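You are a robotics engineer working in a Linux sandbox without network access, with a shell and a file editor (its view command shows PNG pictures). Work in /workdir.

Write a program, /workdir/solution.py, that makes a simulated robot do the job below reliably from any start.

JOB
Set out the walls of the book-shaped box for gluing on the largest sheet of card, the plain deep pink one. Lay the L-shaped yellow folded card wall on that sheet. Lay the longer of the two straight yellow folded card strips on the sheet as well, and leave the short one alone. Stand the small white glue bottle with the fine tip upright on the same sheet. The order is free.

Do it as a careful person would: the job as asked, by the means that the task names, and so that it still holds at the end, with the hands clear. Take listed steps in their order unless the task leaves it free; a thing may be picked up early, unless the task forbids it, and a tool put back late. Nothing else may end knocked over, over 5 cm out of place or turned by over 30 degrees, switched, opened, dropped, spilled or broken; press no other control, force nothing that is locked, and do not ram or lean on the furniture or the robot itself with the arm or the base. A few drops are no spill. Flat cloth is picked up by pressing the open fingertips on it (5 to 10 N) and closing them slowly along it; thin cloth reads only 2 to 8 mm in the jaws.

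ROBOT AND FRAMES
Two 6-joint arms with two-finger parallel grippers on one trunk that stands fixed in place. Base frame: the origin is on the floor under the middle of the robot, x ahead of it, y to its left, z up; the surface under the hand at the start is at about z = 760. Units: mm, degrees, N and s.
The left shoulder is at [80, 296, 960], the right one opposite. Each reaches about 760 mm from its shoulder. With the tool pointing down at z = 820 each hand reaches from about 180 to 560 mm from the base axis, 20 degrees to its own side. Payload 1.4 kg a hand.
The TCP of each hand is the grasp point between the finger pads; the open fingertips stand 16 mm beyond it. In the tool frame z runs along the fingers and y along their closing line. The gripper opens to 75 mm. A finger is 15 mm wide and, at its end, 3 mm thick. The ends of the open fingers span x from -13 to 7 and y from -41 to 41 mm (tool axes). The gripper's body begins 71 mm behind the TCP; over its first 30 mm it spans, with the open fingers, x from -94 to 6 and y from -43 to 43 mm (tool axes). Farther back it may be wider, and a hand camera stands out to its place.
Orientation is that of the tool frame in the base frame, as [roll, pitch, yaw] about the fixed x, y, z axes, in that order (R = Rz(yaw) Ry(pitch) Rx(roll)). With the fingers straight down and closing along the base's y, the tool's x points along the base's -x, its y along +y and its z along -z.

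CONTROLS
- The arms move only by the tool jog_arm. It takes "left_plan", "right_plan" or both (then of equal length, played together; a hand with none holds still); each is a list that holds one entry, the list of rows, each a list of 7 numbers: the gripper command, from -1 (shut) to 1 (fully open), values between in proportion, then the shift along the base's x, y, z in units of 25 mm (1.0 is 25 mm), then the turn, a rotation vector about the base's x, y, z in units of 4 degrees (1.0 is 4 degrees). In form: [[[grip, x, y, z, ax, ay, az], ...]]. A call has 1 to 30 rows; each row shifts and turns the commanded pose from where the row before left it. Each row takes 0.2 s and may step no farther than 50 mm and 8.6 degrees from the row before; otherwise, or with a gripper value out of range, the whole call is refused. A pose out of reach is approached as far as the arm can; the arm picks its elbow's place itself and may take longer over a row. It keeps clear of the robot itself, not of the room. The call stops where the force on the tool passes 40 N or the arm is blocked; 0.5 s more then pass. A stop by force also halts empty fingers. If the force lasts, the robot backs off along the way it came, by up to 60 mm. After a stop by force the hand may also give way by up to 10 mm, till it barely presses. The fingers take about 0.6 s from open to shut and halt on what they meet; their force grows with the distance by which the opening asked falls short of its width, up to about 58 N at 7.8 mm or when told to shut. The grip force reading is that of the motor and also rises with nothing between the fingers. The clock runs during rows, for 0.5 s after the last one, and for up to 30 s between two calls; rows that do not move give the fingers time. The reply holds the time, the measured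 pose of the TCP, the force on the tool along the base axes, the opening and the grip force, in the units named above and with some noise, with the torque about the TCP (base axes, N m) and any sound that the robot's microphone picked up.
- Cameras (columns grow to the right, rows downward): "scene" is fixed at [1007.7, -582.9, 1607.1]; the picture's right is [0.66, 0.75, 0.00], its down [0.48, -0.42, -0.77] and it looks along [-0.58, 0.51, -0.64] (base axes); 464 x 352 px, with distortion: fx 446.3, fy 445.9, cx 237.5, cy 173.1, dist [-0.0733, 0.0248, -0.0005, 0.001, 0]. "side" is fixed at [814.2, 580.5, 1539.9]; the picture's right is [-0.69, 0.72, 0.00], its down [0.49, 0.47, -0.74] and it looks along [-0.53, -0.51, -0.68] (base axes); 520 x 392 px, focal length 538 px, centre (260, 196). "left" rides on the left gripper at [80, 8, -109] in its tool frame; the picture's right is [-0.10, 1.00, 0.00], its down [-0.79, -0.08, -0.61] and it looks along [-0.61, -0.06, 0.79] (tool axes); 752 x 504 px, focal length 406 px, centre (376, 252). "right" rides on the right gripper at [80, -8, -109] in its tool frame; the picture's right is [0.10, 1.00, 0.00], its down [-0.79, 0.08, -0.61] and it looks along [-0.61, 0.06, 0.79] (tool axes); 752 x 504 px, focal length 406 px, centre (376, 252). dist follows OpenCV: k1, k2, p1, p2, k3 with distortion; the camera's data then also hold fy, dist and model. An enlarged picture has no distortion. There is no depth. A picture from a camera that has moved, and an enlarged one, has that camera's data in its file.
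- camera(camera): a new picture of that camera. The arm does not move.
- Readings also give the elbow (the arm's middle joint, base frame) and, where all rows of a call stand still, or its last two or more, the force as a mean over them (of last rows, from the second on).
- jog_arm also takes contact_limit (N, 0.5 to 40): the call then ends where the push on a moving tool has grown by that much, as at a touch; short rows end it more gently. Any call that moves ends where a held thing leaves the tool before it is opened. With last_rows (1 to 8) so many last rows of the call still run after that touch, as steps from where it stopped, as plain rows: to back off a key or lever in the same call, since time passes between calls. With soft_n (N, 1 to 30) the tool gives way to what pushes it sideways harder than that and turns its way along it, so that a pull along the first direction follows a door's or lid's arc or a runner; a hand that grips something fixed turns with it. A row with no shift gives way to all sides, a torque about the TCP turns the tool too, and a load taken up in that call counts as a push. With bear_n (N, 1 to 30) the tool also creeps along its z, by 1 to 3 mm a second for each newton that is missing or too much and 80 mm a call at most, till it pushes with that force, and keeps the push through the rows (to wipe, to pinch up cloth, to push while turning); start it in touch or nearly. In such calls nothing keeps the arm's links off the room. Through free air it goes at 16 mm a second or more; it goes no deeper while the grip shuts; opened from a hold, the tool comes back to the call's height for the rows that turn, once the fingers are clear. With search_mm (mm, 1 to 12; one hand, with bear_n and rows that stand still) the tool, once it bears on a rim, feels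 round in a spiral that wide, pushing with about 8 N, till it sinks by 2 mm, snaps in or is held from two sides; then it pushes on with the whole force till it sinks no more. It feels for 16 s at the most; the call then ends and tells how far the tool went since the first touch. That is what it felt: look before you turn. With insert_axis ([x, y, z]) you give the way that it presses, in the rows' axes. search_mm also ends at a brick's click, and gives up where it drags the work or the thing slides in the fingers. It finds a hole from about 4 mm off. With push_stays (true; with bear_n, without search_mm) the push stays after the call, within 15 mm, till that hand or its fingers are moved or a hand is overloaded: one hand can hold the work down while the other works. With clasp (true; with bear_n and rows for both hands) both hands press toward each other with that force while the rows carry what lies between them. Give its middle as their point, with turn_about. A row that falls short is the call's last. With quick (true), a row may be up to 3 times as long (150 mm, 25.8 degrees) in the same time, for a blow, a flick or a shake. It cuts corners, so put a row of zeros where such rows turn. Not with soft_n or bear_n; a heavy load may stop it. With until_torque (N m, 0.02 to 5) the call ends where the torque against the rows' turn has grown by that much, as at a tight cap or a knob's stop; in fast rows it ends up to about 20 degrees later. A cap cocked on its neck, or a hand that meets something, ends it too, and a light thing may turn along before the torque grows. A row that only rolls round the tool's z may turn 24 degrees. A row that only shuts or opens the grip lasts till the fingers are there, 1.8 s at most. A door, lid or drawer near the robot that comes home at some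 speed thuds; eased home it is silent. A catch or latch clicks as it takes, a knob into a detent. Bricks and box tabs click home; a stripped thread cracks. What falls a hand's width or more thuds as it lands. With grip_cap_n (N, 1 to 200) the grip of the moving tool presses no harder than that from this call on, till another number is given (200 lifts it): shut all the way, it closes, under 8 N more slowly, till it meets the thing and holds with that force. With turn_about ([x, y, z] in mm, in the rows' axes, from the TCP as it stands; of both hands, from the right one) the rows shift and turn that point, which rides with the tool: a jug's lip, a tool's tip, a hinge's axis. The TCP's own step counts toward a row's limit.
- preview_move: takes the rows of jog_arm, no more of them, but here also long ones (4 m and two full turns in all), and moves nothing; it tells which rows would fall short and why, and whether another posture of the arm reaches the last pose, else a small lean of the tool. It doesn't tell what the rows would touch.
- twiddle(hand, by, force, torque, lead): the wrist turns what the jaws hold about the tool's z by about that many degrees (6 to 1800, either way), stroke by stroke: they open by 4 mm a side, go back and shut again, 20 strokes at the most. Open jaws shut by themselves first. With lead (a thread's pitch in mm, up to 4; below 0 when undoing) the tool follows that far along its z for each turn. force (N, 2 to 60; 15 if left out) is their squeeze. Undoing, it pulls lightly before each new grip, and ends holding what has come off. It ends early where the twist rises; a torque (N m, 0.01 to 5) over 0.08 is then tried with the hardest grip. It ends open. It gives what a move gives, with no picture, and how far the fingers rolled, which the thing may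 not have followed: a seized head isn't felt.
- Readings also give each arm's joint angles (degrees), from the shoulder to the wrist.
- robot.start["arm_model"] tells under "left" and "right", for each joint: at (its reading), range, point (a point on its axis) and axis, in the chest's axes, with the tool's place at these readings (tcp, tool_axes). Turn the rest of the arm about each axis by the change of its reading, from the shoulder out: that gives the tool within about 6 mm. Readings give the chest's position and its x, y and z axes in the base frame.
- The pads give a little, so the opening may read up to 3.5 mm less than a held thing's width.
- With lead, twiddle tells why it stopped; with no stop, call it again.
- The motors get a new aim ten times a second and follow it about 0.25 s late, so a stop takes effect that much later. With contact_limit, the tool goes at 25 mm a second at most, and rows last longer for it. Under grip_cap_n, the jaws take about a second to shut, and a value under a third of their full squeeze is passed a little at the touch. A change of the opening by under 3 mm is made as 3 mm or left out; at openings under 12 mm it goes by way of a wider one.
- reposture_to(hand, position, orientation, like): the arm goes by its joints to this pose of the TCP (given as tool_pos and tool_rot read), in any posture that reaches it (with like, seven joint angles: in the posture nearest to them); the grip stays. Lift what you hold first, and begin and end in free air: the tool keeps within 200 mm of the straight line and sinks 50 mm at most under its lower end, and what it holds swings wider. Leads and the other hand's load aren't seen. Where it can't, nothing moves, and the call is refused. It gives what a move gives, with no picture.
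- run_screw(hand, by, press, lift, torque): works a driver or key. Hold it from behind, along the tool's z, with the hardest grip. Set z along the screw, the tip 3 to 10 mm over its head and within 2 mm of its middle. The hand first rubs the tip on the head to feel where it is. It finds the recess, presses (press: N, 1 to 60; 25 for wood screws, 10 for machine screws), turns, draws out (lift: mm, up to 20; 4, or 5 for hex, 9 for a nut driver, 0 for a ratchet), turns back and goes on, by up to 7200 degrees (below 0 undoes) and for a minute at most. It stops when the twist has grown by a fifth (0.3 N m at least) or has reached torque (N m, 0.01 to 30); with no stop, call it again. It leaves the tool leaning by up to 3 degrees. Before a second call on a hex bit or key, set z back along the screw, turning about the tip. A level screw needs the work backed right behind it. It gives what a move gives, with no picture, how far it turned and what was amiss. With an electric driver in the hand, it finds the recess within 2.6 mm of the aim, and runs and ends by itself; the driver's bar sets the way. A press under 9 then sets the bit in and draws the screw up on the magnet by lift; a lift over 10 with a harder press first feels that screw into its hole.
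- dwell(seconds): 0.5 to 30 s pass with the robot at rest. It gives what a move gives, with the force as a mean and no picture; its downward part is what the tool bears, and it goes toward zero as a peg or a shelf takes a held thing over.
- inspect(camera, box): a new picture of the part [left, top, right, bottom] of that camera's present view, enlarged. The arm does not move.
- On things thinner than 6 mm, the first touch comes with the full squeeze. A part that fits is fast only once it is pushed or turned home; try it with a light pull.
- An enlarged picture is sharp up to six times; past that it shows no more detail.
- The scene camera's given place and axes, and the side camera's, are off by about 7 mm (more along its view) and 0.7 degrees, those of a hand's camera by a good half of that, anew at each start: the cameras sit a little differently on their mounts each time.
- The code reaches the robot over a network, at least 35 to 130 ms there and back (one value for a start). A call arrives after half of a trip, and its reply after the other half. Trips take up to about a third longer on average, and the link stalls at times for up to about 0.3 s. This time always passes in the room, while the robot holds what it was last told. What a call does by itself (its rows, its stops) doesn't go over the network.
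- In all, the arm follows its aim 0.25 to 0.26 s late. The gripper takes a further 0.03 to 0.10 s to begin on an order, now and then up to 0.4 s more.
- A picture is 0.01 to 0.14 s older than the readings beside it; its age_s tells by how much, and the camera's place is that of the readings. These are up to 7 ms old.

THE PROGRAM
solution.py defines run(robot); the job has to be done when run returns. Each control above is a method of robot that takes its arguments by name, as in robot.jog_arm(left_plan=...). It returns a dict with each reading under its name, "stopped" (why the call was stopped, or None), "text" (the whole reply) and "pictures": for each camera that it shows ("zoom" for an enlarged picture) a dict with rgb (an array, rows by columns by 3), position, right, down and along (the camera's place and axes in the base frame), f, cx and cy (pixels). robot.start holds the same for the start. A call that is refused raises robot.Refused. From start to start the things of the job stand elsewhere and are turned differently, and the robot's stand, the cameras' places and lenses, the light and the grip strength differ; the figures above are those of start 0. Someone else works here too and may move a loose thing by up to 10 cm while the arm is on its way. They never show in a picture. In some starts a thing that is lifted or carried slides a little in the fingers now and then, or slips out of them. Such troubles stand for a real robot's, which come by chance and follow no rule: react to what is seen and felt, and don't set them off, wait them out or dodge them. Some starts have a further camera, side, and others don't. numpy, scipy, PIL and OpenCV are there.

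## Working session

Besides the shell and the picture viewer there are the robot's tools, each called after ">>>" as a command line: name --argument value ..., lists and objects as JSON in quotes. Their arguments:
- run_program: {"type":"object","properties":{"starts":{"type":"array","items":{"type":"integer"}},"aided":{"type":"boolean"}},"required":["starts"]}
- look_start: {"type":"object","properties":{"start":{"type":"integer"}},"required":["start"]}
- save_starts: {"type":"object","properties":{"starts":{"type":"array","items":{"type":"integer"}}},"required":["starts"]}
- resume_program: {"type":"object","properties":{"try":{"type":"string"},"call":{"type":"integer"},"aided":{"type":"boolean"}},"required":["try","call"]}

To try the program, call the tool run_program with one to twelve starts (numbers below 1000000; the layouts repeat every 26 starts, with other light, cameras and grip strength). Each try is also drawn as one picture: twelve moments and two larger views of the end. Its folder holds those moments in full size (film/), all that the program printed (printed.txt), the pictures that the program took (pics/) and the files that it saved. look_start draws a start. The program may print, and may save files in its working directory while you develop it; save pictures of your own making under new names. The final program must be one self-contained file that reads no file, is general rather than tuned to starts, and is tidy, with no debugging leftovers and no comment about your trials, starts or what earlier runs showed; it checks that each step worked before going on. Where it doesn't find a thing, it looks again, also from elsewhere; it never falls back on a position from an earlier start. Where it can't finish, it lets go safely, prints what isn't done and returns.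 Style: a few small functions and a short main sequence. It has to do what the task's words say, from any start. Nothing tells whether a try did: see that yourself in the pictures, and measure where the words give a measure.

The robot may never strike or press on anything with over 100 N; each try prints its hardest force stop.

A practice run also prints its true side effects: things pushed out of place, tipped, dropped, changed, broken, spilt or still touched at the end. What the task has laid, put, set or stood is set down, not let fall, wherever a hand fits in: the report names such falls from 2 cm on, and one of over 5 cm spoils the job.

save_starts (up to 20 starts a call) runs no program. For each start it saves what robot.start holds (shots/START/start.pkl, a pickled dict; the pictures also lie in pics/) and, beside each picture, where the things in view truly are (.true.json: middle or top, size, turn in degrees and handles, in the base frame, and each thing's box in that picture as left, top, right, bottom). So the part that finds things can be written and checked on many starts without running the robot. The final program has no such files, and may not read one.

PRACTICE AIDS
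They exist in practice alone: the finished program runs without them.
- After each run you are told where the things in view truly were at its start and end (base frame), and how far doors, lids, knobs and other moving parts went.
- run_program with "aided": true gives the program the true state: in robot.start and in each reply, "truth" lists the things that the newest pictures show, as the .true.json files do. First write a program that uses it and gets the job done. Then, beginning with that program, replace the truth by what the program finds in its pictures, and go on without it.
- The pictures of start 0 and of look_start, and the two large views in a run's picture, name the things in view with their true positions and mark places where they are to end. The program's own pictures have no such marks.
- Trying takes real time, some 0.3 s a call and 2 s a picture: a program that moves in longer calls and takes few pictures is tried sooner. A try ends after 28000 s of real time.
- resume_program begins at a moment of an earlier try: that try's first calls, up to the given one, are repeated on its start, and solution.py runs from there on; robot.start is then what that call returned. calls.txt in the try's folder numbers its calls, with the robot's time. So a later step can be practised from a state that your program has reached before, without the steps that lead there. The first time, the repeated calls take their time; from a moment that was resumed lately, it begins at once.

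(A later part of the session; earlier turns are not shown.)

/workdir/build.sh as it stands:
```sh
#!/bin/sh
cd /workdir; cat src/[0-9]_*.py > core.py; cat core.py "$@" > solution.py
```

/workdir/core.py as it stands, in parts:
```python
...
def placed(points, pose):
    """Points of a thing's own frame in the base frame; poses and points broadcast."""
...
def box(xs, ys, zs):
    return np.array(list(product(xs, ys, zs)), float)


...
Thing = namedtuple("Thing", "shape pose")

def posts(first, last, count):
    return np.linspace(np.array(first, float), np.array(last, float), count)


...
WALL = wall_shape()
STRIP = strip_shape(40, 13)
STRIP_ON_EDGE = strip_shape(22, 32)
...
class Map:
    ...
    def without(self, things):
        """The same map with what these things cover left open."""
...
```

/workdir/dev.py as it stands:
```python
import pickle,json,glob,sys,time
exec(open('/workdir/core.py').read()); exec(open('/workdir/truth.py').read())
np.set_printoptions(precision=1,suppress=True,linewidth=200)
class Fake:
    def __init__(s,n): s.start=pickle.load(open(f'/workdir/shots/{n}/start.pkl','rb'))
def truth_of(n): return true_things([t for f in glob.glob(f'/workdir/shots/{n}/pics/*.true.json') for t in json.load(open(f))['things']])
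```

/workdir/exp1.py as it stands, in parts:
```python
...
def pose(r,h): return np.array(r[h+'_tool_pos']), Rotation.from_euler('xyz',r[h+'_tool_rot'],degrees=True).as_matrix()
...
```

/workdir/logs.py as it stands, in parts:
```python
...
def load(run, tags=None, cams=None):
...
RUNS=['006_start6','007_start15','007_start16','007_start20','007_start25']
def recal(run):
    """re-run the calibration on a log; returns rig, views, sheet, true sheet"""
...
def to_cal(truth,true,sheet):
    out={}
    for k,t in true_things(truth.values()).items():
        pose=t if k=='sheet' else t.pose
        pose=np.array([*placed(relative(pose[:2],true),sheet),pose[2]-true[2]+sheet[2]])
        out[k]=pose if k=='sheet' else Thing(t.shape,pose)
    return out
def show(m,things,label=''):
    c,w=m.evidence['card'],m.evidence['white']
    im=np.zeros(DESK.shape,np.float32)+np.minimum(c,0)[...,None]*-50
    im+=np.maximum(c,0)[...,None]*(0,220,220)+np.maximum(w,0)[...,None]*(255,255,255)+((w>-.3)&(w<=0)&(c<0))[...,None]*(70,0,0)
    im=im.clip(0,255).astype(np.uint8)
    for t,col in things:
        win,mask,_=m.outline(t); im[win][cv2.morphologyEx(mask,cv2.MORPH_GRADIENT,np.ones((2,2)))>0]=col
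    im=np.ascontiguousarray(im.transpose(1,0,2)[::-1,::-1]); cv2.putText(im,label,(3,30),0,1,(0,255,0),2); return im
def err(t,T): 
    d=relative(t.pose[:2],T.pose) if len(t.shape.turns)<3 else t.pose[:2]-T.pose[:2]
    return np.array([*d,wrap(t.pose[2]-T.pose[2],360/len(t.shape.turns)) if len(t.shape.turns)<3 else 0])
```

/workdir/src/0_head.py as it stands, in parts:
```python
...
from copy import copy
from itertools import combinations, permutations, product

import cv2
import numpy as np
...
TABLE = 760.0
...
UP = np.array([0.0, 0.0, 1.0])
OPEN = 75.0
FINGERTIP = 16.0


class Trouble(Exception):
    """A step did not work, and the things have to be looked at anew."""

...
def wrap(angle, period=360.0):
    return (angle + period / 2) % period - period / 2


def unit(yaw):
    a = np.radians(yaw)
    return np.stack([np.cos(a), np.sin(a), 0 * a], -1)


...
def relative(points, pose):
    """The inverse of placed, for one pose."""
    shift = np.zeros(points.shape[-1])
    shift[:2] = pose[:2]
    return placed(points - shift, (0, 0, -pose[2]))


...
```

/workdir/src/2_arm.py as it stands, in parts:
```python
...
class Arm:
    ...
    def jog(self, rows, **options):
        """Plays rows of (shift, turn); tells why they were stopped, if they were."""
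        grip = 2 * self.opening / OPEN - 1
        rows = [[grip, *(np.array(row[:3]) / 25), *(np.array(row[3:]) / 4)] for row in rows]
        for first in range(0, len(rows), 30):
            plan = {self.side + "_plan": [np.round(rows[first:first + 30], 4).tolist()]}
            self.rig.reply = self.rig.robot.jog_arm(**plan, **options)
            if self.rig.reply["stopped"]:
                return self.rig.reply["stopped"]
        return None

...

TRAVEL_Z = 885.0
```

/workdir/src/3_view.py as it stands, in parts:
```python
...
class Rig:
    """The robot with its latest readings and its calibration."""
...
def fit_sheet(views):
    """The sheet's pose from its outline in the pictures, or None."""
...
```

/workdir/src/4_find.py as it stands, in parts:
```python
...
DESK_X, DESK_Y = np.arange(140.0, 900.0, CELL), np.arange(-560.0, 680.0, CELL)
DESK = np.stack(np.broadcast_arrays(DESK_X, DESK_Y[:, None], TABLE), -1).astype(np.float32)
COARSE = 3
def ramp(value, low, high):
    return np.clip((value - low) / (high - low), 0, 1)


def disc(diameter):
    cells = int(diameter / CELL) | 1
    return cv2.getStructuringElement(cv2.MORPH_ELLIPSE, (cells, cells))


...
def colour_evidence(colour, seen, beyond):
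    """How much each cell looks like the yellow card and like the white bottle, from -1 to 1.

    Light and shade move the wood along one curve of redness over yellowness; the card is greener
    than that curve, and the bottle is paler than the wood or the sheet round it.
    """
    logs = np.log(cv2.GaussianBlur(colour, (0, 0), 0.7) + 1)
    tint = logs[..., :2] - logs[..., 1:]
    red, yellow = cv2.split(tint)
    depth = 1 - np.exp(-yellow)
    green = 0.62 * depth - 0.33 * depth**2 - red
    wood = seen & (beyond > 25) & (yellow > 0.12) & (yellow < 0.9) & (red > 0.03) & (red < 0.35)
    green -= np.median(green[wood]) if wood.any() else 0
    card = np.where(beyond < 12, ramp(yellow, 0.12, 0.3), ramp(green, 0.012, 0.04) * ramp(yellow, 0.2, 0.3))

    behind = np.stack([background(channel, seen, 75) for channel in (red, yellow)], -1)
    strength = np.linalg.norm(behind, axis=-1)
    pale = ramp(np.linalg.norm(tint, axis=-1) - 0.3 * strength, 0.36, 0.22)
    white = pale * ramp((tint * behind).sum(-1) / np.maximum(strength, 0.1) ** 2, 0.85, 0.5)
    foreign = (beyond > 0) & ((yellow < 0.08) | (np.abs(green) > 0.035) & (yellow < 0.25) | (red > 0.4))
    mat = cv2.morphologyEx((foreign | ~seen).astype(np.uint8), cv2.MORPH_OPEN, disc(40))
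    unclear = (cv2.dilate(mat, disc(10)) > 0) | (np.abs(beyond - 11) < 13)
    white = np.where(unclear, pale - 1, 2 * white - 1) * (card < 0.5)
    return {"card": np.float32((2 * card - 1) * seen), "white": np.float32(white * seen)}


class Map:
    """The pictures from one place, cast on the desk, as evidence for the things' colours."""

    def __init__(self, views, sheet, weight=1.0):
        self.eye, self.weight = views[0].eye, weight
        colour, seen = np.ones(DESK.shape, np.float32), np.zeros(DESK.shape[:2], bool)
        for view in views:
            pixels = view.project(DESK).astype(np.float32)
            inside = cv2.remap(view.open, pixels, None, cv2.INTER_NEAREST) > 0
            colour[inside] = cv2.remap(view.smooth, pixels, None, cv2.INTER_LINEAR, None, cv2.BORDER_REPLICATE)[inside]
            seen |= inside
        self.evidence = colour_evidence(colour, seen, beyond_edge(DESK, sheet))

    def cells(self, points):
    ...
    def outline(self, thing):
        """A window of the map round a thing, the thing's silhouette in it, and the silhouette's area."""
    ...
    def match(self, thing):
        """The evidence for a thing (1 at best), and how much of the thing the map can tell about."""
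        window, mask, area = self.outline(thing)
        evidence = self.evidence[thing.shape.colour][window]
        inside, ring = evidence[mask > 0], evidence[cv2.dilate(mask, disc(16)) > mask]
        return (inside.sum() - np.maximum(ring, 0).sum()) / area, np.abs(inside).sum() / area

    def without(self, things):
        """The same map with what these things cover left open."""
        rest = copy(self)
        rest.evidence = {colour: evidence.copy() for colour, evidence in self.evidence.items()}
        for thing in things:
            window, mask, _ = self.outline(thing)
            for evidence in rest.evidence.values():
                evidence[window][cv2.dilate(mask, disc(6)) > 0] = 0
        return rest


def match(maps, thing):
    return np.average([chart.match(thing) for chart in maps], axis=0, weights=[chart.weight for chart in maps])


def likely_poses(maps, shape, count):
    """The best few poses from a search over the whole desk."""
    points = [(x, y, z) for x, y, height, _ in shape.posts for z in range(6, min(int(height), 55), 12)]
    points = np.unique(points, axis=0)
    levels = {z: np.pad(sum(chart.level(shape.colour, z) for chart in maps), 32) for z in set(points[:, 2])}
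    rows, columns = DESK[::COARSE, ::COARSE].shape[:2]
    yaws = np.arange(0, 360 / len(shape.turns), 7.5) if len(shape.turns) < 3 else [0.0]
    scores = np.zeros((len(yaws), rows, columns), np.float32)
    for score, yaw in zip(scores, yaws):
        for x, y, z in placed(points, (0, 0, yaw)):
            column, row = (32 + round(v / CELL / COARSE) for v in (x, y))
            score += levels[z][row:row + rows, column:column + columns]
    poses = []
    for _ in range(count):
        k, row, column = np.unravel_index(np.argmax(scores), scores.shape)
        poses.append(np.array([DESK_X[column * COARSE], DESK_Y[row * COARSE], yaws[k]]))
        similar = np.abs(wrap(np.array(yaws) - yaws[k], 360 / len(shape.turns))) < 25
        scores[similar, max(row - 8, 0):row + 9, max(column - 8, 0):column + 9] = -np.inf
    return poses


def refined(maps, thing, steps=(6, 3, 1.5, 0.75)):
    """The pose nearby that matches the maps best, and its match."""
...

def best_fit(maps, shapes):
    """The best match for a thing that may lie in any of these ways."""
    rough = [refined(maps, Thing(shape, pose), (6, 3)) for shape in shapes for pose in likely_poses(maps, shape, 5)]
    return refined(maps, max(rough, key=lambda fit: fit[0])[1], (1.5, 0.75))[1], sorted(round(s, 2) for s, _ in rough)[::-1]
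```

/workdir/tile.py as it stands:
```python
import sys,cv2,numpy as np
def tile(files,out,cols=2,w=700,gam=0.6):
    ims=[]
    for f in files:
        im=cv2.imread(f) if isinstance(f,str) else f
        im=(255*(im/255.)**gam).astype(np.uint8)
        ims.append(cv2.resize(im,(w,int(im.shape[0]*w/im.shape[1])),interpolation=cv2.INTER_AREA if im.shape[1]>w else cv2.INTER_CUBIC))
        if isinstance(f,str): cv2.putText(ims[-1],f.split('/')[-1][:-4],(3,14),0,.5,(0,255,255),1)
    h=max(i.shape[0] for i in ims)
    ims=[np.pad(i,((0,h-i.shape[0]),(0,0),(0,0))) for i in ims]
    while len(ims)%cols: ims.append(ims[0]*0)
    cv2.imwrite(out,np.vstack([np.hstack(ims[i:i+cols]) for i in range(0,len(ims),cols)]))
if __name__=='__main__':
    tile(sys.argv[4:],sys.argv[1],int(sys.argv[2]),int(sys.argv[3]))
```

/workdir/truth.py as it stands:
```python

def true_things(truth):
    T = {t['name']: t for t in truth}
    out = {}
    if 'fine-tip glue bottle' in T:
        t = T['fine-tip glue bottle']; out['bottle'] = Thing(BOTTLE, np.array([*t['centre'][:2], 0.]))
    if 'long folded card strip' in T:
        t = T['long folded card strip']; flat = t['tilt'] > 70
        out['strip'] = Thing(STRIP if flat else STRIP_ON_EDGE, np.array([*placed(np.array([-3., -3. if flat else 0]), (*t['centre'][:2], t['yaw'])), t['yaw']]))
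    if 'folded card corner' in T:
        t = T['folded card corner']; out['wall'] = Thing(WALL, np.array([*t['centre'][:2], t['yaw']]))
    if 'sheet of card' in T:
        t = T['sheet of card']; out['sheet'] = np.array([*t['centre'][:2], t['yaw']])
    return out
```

View /workdir/v/a.png

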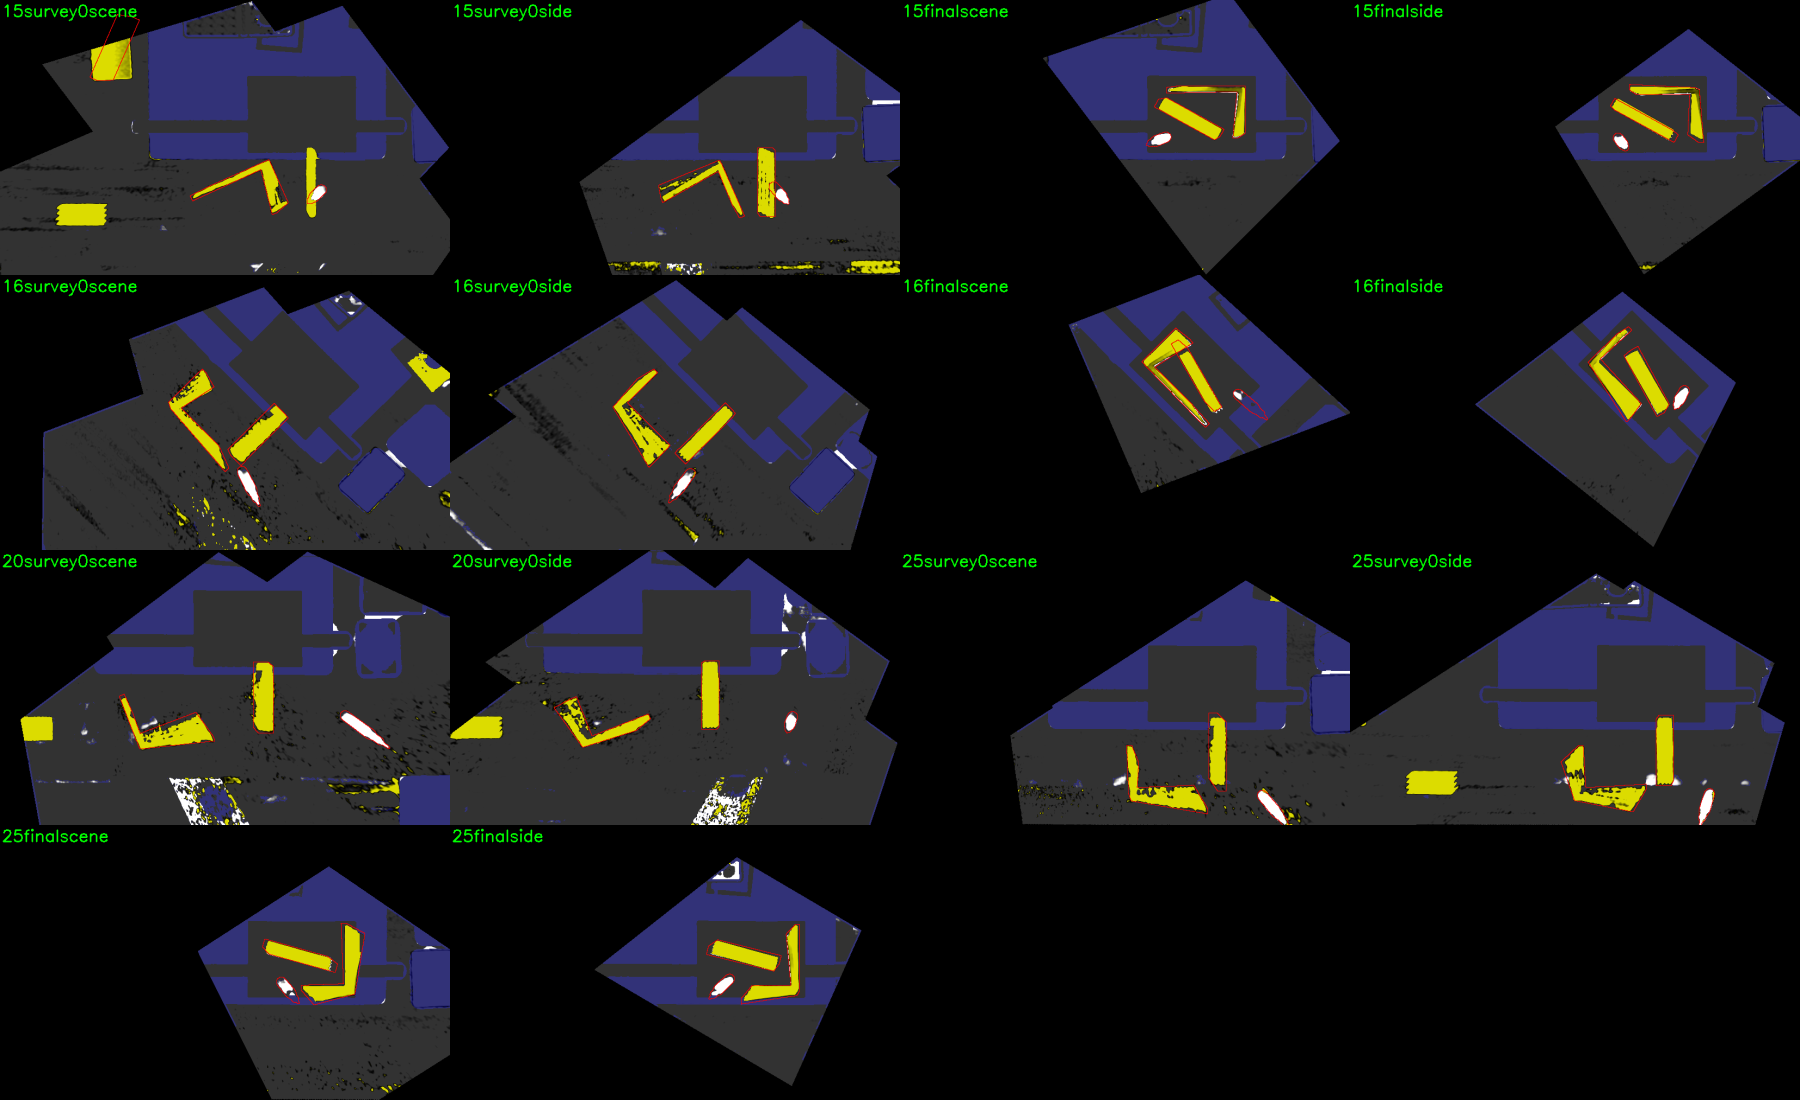

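```bash
cd /workdir && python3 - <<'E'
s=open('src/4_find.py').read()
s=s.replace('''    card = np.where(beyond < 12, ramp(yellow, 0.12, 0.3), ramp(green, 0.012, 0.04) * ramp(yellow, 0.2, 0.3))
''','''    card = ramp(green, 0.012, 0.04) * ramp(yellow, 0.2, 0.3)
    card_on_sheet = np.maximum(ramp(yellow, 0.2, 0.32), ramp(green, -0.03, 0.02) * ramp(yellow, 0.08, 0.18))
    card = np.where(beyond < 12, card_on_sheet, card)
''').replace('''    white = np.where(unclear, pale - 1, 2 * white - 1) * (card < 0.5)
''','''    white = np.where(unclear, pale - 1, 2 * white - 1)
    if (seen & (beyond < -2)).any():
        white_on_sheet = ramp(red / max(np.percentile(red[seen & (beyond < -2)], 75), 0.3), 0.7, 0.45)
        white = np.where(beyond < -2, 2 * white_on_sheet - 1, white)
    white *= card < 0.3
    seen = seen & (colour.max(-1) > 14)
''').replace("(inside.sum() - np.maximum(ring, 0).sum())","(inside.sum() - 1.5 * np.maximum(ring, 0).sum())")
open('src/4_find.py','w').write(s)
E
./build.sh; cat > t.py <<'E'
exec(open('logs.py').read())
from scipy.optimize import minimize
def wallp(p):
    t,h0,h1,h2,L,S=p
    return WALL._replace(parts=[np.vstack([box((-58.5-t/2,-58.5+t/2),[83.5+t/2],(0,h0)),box((-58.5-t/2,-58.5+t/2),[-L],(0,h1))]),np.vstack([box([-58.5-t/2],(83.5-t/2,83.5+t/2),(0,h0)),box([S],(83.5-t/2,83.5+t/2),(0,h2))])])
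def stripp(p):
    L,w0,w1,h,sk=p
    return STRIP._replace(parts=[np.vstack([box((-L/2,L/2),(-w0/2,w0/2),[0]),box((-L/2,L/2),(-w1/2+sk,w1/2+sk),[h])])])
for r in RUNS[1:]:
    rig,V,sheet,true=recal(r)
    for tag in('survey0','final'):
        G=[[v for v in V if v.L['tag']==tag and v.camera==cam and v.zoomed] for cam in rig.fixed]
        if not G[0]: continue
        T=to_cal(G[0][-1].L['truth'],true,sheet); maps=[Map(U,sheet) for U in G]
        for k,mk,p0 in(('wall',wallp,[13,19,54,48,90,65]),('strip',stripp,[175,36,36,14,0])):
            def f(x):
                t=Thing(mk(x[5:]),x[:3]); tot=0
                for j,m in enumerate(maps):
                    w,mask,a=m.outline(t._replace(pose=t.pose+np.r_[x[3:5]*(j-.5),0])); tot+=(m.evidence['card'][w][mask>0]+.1).sum()
                return -tot+3*(x[3:5]**2).sum()+.5*((x[5:]-p0)**2).sum()
            x=np.r_[T[k].pose,0,0,p0]
            for _ in range(3): x=minimize(f,x,method='Nelder-Mead',options=dict(initial_simplex=np.vstack([x,x+3*np.eye(len(x))]),maxfev=700)).x
            print(r[-2:],tag[:3],k,x[5:],err(Thing(T[k].shape,x[:3]),T[k]),x[3:5])
E
python3 t.py
```

```text
15 sur wall [10.5 20.7 52.5 49.5 88.7 63.2] [-0.7 -1.8 -1.2] [-0.3  0.7]
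15 sur strip [178.6  34.1  35.1  15.9  -3.1] [-5.4 -3.5 -0.2] [2.  1.1]
15 fin wall [ 6.6 21.1 57.6 44.  88.6 63. ] [-2.2 -1.2 -1.1] [-0.2  1.4]
15 fin strip [175.2  31.3  30.6  12.5  -1.1] [-0.7  1.2  0.4] [1.5 1.2]
16 sur wall [11.6 14.8 50.3 52.1 90.2 65.1] [-1.3 -0.5 -0.2] [ 0.9 -1.9]
16 sur strip [176.3  36.3  35.   12.3   2.6] [-4.9 -1.3 -0.3] [ 0.7 -0.6]
16 fin wall [ 7.3 17.8 54.4 51.2 90.4 64.9] [ 0.1 -0.6 -0.2] [ 1.9 -0.9]
16 fin strip [184.   29.1  28.6   9.    2.6] [ 2.2  0.6 -0.3] [-2.1  1.9]
20 sur wall [13.8 13.3 46.3 43.2 90.7 66.8] [ 0.2 -0.5 -0.5] [ 0.4 -0.1]
20 sur strip [173.7  40.   36.8  13.   -0. ] [-4.9 -0.4  0.8] [ 1.8 -0.4]
25 sur wall [ 9.6 18.8 50.1 44.7 87.  64.2] [ 0.4 -3.5 -0.5] [ 0.5 -2.4]
25 sur strip [173.4  35.8  37.    9.8   2.2] [-5.2 -2.7  0.8] [0.2 1.6]
25 fin wall [ 6.3 22.6 46.6 46.8 86.9 60.6] [ 0.7 -2.2 -0.2] [-0.  -0.6]
25 fin strip [172.7  33.3  32.   10.9  -3.3] [-2.6  3.9 -0.1] [-0.5  0.8]
```

```bash
cd /workdir && python3 - <<'E'
import json,glob
for n in range(26):
    for f in glob.glob(f'shots/{n}/pics/*scene.true.json'):
        for t in json.load(open(f))['things']:
            if t['name']=='long folded card strip': print(n,t['centre'][2],t.get('tilt'),t['size'],end=' | ')
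E
cat > t.py <<'E'
exec(open('logs.py').read())
from scipy.optimize import minimize
def stripp(p):
    w,t,a=p; c=placed(box((-w/2,w/2),(-t/2,t/2),[0])[:,:2],(0,0,a)); c[:,1]-=c[:,1].min()
    return STRIP._replace(parts=[np.array([(x,y,z) for x in(-87,87) for y,z in c])])
rig,V,sheet,true=recal('007_start15')
G=[[v for v in V if v.L['tag']=='survey0' and v.camera==cam and v.zoomed] for cam in rig.fixed]+[[V[i]] for i in(8,9,10,28)]
T=to_cal(G[0][-1].L['truth'],true,sheet); maps=[Map(U,sheet).without([T['bottle']]) for U in G]
for a in(-50,-20,20,50):
    def f(x): return -sum((m.evidence['card'][w][mask>0]+.1).sum() for m in maps for w,mask,_ in [m.outline(Thing(stripp(x[3:]),x[:3]))])
    x=np.r_[T['strip'].pose,36,12,a]
    for _ in range(3): x=minimize(f,x,method='Nelder-Mead',options=dict(initial_simplex=np.vstack([x,x+3*np.eye(len(x))]),maxfev=500)).x
    print(x,f(x),T['strip'].pose,T['bottle'].pose)
E
python3 t.py
```

```text
0 768.0 92 [165.0, 12.0, 6.0] | 1 768.0 92 [165.0, 12.0, 6.0] | 2 768.0 92 [165.0, 12.0, 6.0] | 3 768.0 92 [165.0, 12.0, 6.0] | 4 768.0 92 [165.0, 12.0, 6.0] | 5 768.0 92 [165.0, 12.0, 6.0] | 6 768.0 92 [165.0, 12.0, 6.0] | 7 768.0 92 [165.0, 12.0, 6.0] | 8 768.0 92 [165.0, 12.0, 6.0] | 9 768.0 92 [165.0, 12.0, 6.0] | 10 768.0 92 [165.0, 12.0, 6.0] | 11 768.0 92 [165.0, 12.0, 6.0] | 12 768.0 92 [165.0, 12.0, 6.0] | 13 768.0 92 [165.0, 12.0, 6.0] | 14 768.0 92 [165.0, 12.0, 6.0] | 15 772.0 42 [165.0, 12.0, 6.0] | 16 768.0 92 [165.0, 12.0, 6.0] | 17 768.0 92 [165.0, 12.0, 6.0] | 18 768.0 92 [165.0, 12.0, 6.0] | 19 772.0 33 [165.0, 12.0, 6.0] | 20 768.0 92 [165.0, 12.0, 6.0] | 21 768.0 92 [165.0, 12.0, 6.0] | 22 768.0 92 [165.0, 12.0, 6.0] | 23 772.0 31 [165.0, 12.0, 6.0] | 24 768.0 92 [165.0, 12.0, 6.0] | 25 768.0 92 [165.0, 12.0, 6.0] | [ 403.3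 -184.8   -0.1   37.5   10.7  -44.7] -10252.478 [ 407.3 -182.2    0.1] [ 382.4 -214.3    0.1]
[ 403.1 -184.2   -0.1   37.3   11.1  -43.2] -10181.573 [ 407.3 -182.2    0.1] [ 382.4 -214.3    0.1]
[ 402.5 -185.1    0.     9.7   37.3   42.5] -10225.611 [ 407.3 -182.2    0.1] [ 382.4 -214.3    0.1]
[ 402.7 -184.8    0.    11.5   35.6   45. ] -10299.071 [ 407.3 -182.2    0.1] [ 382.4 -214.3    0.1]
```

```bash
cd /workdir && cat > src/1_shapes.py <<'E'
# ---------------------------------------------------------------- the things

# parts: convex pieces that make the outline. posts: upright cylinders (x, y, height, radius) that
# fill the thing. grasps: (x, y, z, heading). turns: yaws under which it looks the same.
# opening: of the jaws before and after the grasp. held: least and most width in the jaws.
Shape = namedtuple("Shape", "name colour parts posts grasps turns opening held squeeze")
Thing = namedtuple("Thing", "shape pose")


def posts(first, last, count):
    return np.linspace(np.array(first, float), np.array(last, float), count)


def wall_shape():
    long_leg = np.vstack([box((-64, -53), [89], (0, 18)), box((-64, -53), [-89], (0, 51))])
    short_leg = np.vstack([box([-64], (78, 89), (0, 18)), box([64], (78, 89), (0, 47))])
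    filled = np.vstack([posts((-58, 83, 21, 9), (-58, -84, 56, 9), 12), posts((-43, 83, 25, 9), (59, 83, 50, 9), 8)])
    grasps = [(-58.5, 90 - s, 4, h) for s in (45, 65, 85, 105) for h in (90, -90)]
    grasps += [(s - 65, 83.5, 4, h) for s in (45, 65) for h in (0, 180)]
    return Shape("L-shaped wall", "card", [long_leg, short_leg], filled, np.array(grasps, float), [0], 40, (6, 20), 6)


def strip_shape(lean):
    """The pleated strip, lying flat or leaning on something by one of its long sides."""
    section = placed(box((-17, 17), (-6, 6), [0]), (0, 0, lean))[:, :2]
    section[:, 1] -= section[:, 1].min()
    body = np.array([(x, y, z) for x in (-85, 85) for y, z in section])
    height = section[:, 1].max() + 1
    filled = np.vstack([posts((-80, -11, 13, 8), (80, -11, 13, 8), 12), posts((-80, 11, height, 8), (80, 11, height, 8), 12)])
    grasps = np.array([(s, 0, 2.5, h) for s in range(-60, 61, 15) for h in ((0, 180) if lean else (0,))], float)
    return Shape("long strip", "card", [body], filled, grasps, [0] if lean else [0, 180], 62, (0.4, 26), 6)


def bottle_shape():
    def ring(radius, z):
        return unit(np.arange(0.0, 360.0, 22.5)) * radius + z * UP
    profile = [[(12, 0), (13, 2), (13, 40), (12, 45), (8, 49)], [(8, 48), (8, 59)], [(4, 59), (2, 71)]]
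    parts = [np.vstack([ring(*point) for point in piece]) for piece in profile]
    filled = np.array([(0, 0, 47, 14), (0, 0, 61, 9), (0, 0, 83, 4)], float)
    return Shape("glue bottle", "white", parts, filled, np.array([(0, 0, 17, 0)], float),
                 list(range(0, 360, 15)), 56, (20, 31), 10)


def fallen_bottle_shape():
    """The bottle on its side, with its tip along x."""
    parts = [part[:, [2, 1, 0]] + (-25, 0, 13) for part in BOTTLE.parts]
    filled = np.vstack([posts((-14, 0, 27, 14), (12, 0, 27, 14), 3), [(28, 0, 22, 9), (42, 0, 17, 5), (53, 0, 15, 4)]])
    return BOTTLE._replace(parts=parts, posts=filled, grasps=np.array([(0, 0, 3, 0), (0, 0, 3, 180)], float), turns=[0])


WALL, STRIP, LEANING_STRIP, BOTTLE = wall_shape(), strip_shape(0), strip_shape(52), bottle_shape()
FALLEN_BOTTLE = fallen_bottle_shape()
WAYS_TO_LIE = [[WALL], [STRIP, LEANING_STRIP], [BOTTLE, FALLEN_BOTTLE]]


E
python3 - <<'E'
s=open('src/4_find.py').read()
a=s.index('def best_fit')
s=s[:a]+'''def confidence(maps, thing):
    """The match as a share of what the maps can tell; it is low unless one whole thing is seen."""
    score, known = np.sum([chart.match(thing) for chart in maps], axis=0)
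    return score / max(known, 0.85)


def best_fit(maps, shapes):
    """The best match for a thing that may lie in any of these ways; the first way is the likeliest."""
    fits = []
    for shape in shapes:
        rough = max((refined(maps, Thing(shape, pose), (6, 3)) for pose in likely_poses(maps, shape, 5)), key=first)
        score, thing = refined(maps, rough[1], (1.5, 0.75))
        fits.append((score * (1.0 if shape is shapes[0] else 0.8), thing))
    return max(fits, key=first)[1]


def find(maps):
    """The things that the maps show with confidence, by name."""
    found = {}
    for shapes in WAYS_TO_LIE:
        rest = [chart.without(found.values(), shapes[0].colour) for chart in maps]
        thing = best_fit(rest, shapes)
        if confidence(rest, thing) > 0.3:
            found[thing.shape.name] = thing
    return found


'''
s=s.replace('''    def without(self, things):
        """The same map with what these things cover left open."""
        rest = copy(self)
        rest.evidence = {colour: evidence.copy() for colour, evidence in self.evidence.items()}
        for thing in things:
            window, mask, _ = self.outline(thing)
            for evidence in rest.evidence.values():
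                evidence[window][cv2.dilate(mask, disc(6)) > 0] = 0
        return rest
''','''    def without(self, things, colour):
        """The map for one colour, with what the things of that colour cover left open."""
        rest = copy(self)
        rest.evidence = {colour: self.evidence[colour].copy()}
        for thing in things:
            if thing.shape.colour == colour:
                window, mask, _ = self.outline(thing)
                rest.evidence[colour][window][cv2.dilate(mask, disc(6)) > 0] = -0.1
        return rest
''').replace('''            seen |= inside
        self.evidence''','''            seen |= inside
        seen &= np.linalg.norm(DESK[..., :2] - self.eye[:2], axis=-1) < 2.8 * (self.eye[2] - TABLE)
        self.evidence''').replace('''    poses = []
    for _ in range(count):''','''    scores[:, :, DESK_X[::COARSE] > 790] = -np.inf
    poses = []
    for _ in range(count):''')
open('src/4_find.py','w').write(s)
s=open('src/0_head.py').read()
s=s.replace("from itertools import combinations, permutations, product\n","from itertools import combinations, permutations, product\nfrom operator import itemgetter\n").replace("FINGERTIP = 16.0\n","FINGERTIP = 16.0\nTRAVEL_Z = 885.0\n\nfirst = itemgetter(0)\n")
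open('src/0_head.py','w').write(s)
s=open('src/2_arm.py').read()
s=s.replace("TRAVEL_Z = 885.0\n\n\n","").replace("TRAVEL_Z = 885.0\n\n","").replace("for first in range(0, len(rows), 30)","for at in range(0, len(rows), 30)").replace("rows[first:first + 30]","rows[at:at + 30]")
open('src/2_arm.py','w').write(s)
s=open('src/1_shapes.py').read()
s=s.replace("def posts(first, last, count):\n    return np.linspace(np.array(first, float), np.array(last, float), count)","def posts(start, end, count):\n    return np.linspace(np.array(start, float), np.array(end, float), count)")
open('src/1_shapes.py','w').write(s)
s=open('truth.py').read()
s=s.replace("Thing(STRIP if flat else STRIP_ON_EDGE, np.array([*placed(np.array([-3., -3. if flat else 0]), (*t['centre'][:2], t['yaw'])), t['yaw']]))","Thing(STRIP if flat else LEANING_STRIP, np.array([*placed(np.array([-6., -3.]), (*t['centre'][:2], t['yaw'])), t['yaw'] + (0 if flat else 180)]))")
open('truth.py','w').write(s)
E
./build.sh; cat > tshots.py <<'E'
exec(open('logs.py').read())
ims=[]; NAME={'wall':WALL.name,'strip':STRIP.name,'bottle':BOTTLE.name}
for n in range(40):
    rig=Rig(Fake(n)); T=truth_of(n); v=rig.first['scene']; sheet=fit_sheet([v])
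    maps=[Map([v],sheet)]; F=find(maps); line=''; bad=False
    for k,name in NAME.items():
        t=F.get(name); tt=Thing(T[k].shape,np.array([*placed(relative(T[k].pose[:2],T['sheet']),sheet),T[k].pose[2]]))
        if t is None: line+=f' | {k} NONE seen %.2f'%maps[0].match(tt)[1]; bad=True; continue
        e=err(t,tt); e[2]=wrap(e[2],180) if k=='strip' else e[2]; c=confidence(maps,t)
        wrong=abs(e).max()>14 or t.shape is not tt.shape; bad|=wrong
        line+=f" | {k} {c:.2f} {e.round() if wrong else ''}{'SHAPE' if t.shape is not tt.shape else ''}"
    if bad: print(n,line); ims.append(show(maps[0],[(t,(0,0,255)) for t in F.values()],str(n)))
tile(ims[:20],'v/a.png',4,450,1)
E
python3 tshots.py
```

```text
0  | wall 0.34 [-262.  172.  -26.] | strip 0.44 [ 427. -211.   84.] | bottle 0.78 
2  | wall NONE seen 0.78 | strip 0.82  | bottle NONE seen 0.23
5  | wall 0.54  | strip 0.74  | bottle 0.47 [-17.  13.   0.]
7  | wall 0.71  | strip 0.85  | bottle 0.50 [61. -5.  0.]
10  | wall 0.64  | strip 0.90  | bottle NONE seen 0.28
11  | wall 0.57  | strip 0.52  | bottle 0.37 [ -23.  -33. -134.]SHAPE
13  | wall NONE seen 0.92 | strip 0.92  | bottle 0.60 [ -22.   -9. -167.]SHAPE
15  | wall 0.61 [-524. -136.   84.] | strip 0.52 [-362. -531.   14.]SHAPE | bottle 0.71 
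16  | wall 0.74  | strip 0.87  | bottle 0.85 [ -21.   -7. -153.]SHAPE
18  | wall 0.66  | strip 0.93  | bottle NONE seen 0.72
19  | wall 0.83  | strip 0.71 [ 8.  5. -1.]SHAPE | bottle 0.60 [ -19.  -26. -118.]SHAPE
20  | wall 0.83  | strip 0.74  | bottle 0.82 [-10. -15.   0.]
21  | wall 0.82  | strip 0.94  | bottle 0.87 [ -26.   -8. -163.]SHAPE
23  | wall 0.57  | strip 0.84 [18.  0.  1.]SHAPE | bottle 0.43 
24  | wall 0.81  | strip 0.85  | bottle 0.88 [ -30.  -16. -151.]SHAPE
26  | wall 0.84  | strip 0.70  | bottle NONE seen 0.17
27  | wall 0.82  | strip 0.86  | bottle 0.77 [ -18.  -25. -125.]SHAPE
28  | wall NONE seen 0.87 | strip 0.89  | bottle 0.70 
30  | wall 0.67  | strip 0.89  | bottle 0.62 [ -12.  -23. -117.]SHAPE
31  | wall 0.66  | strip 0.83  | bottle 0.58 [-22.  -1.   0.]
32  | wall 0.75  | strip 0.91  | bottle 0.56 [ -19.  -12. -143.]SHAPE
33  | wall 0.81  | strip 0.83  | bottle 0.60 [ -21.    2. -180.]SHAPE
34  | wall 0.40 [ -22. -134.   96.] | strip NONE seen 0.97 | bottle 0.74 
35  | wall 0.67  | strip 0.84  | bottle NONE seen 0.49
39  | wall 0.66  | strip 0.91  | bottle NONE seen 0.74
```

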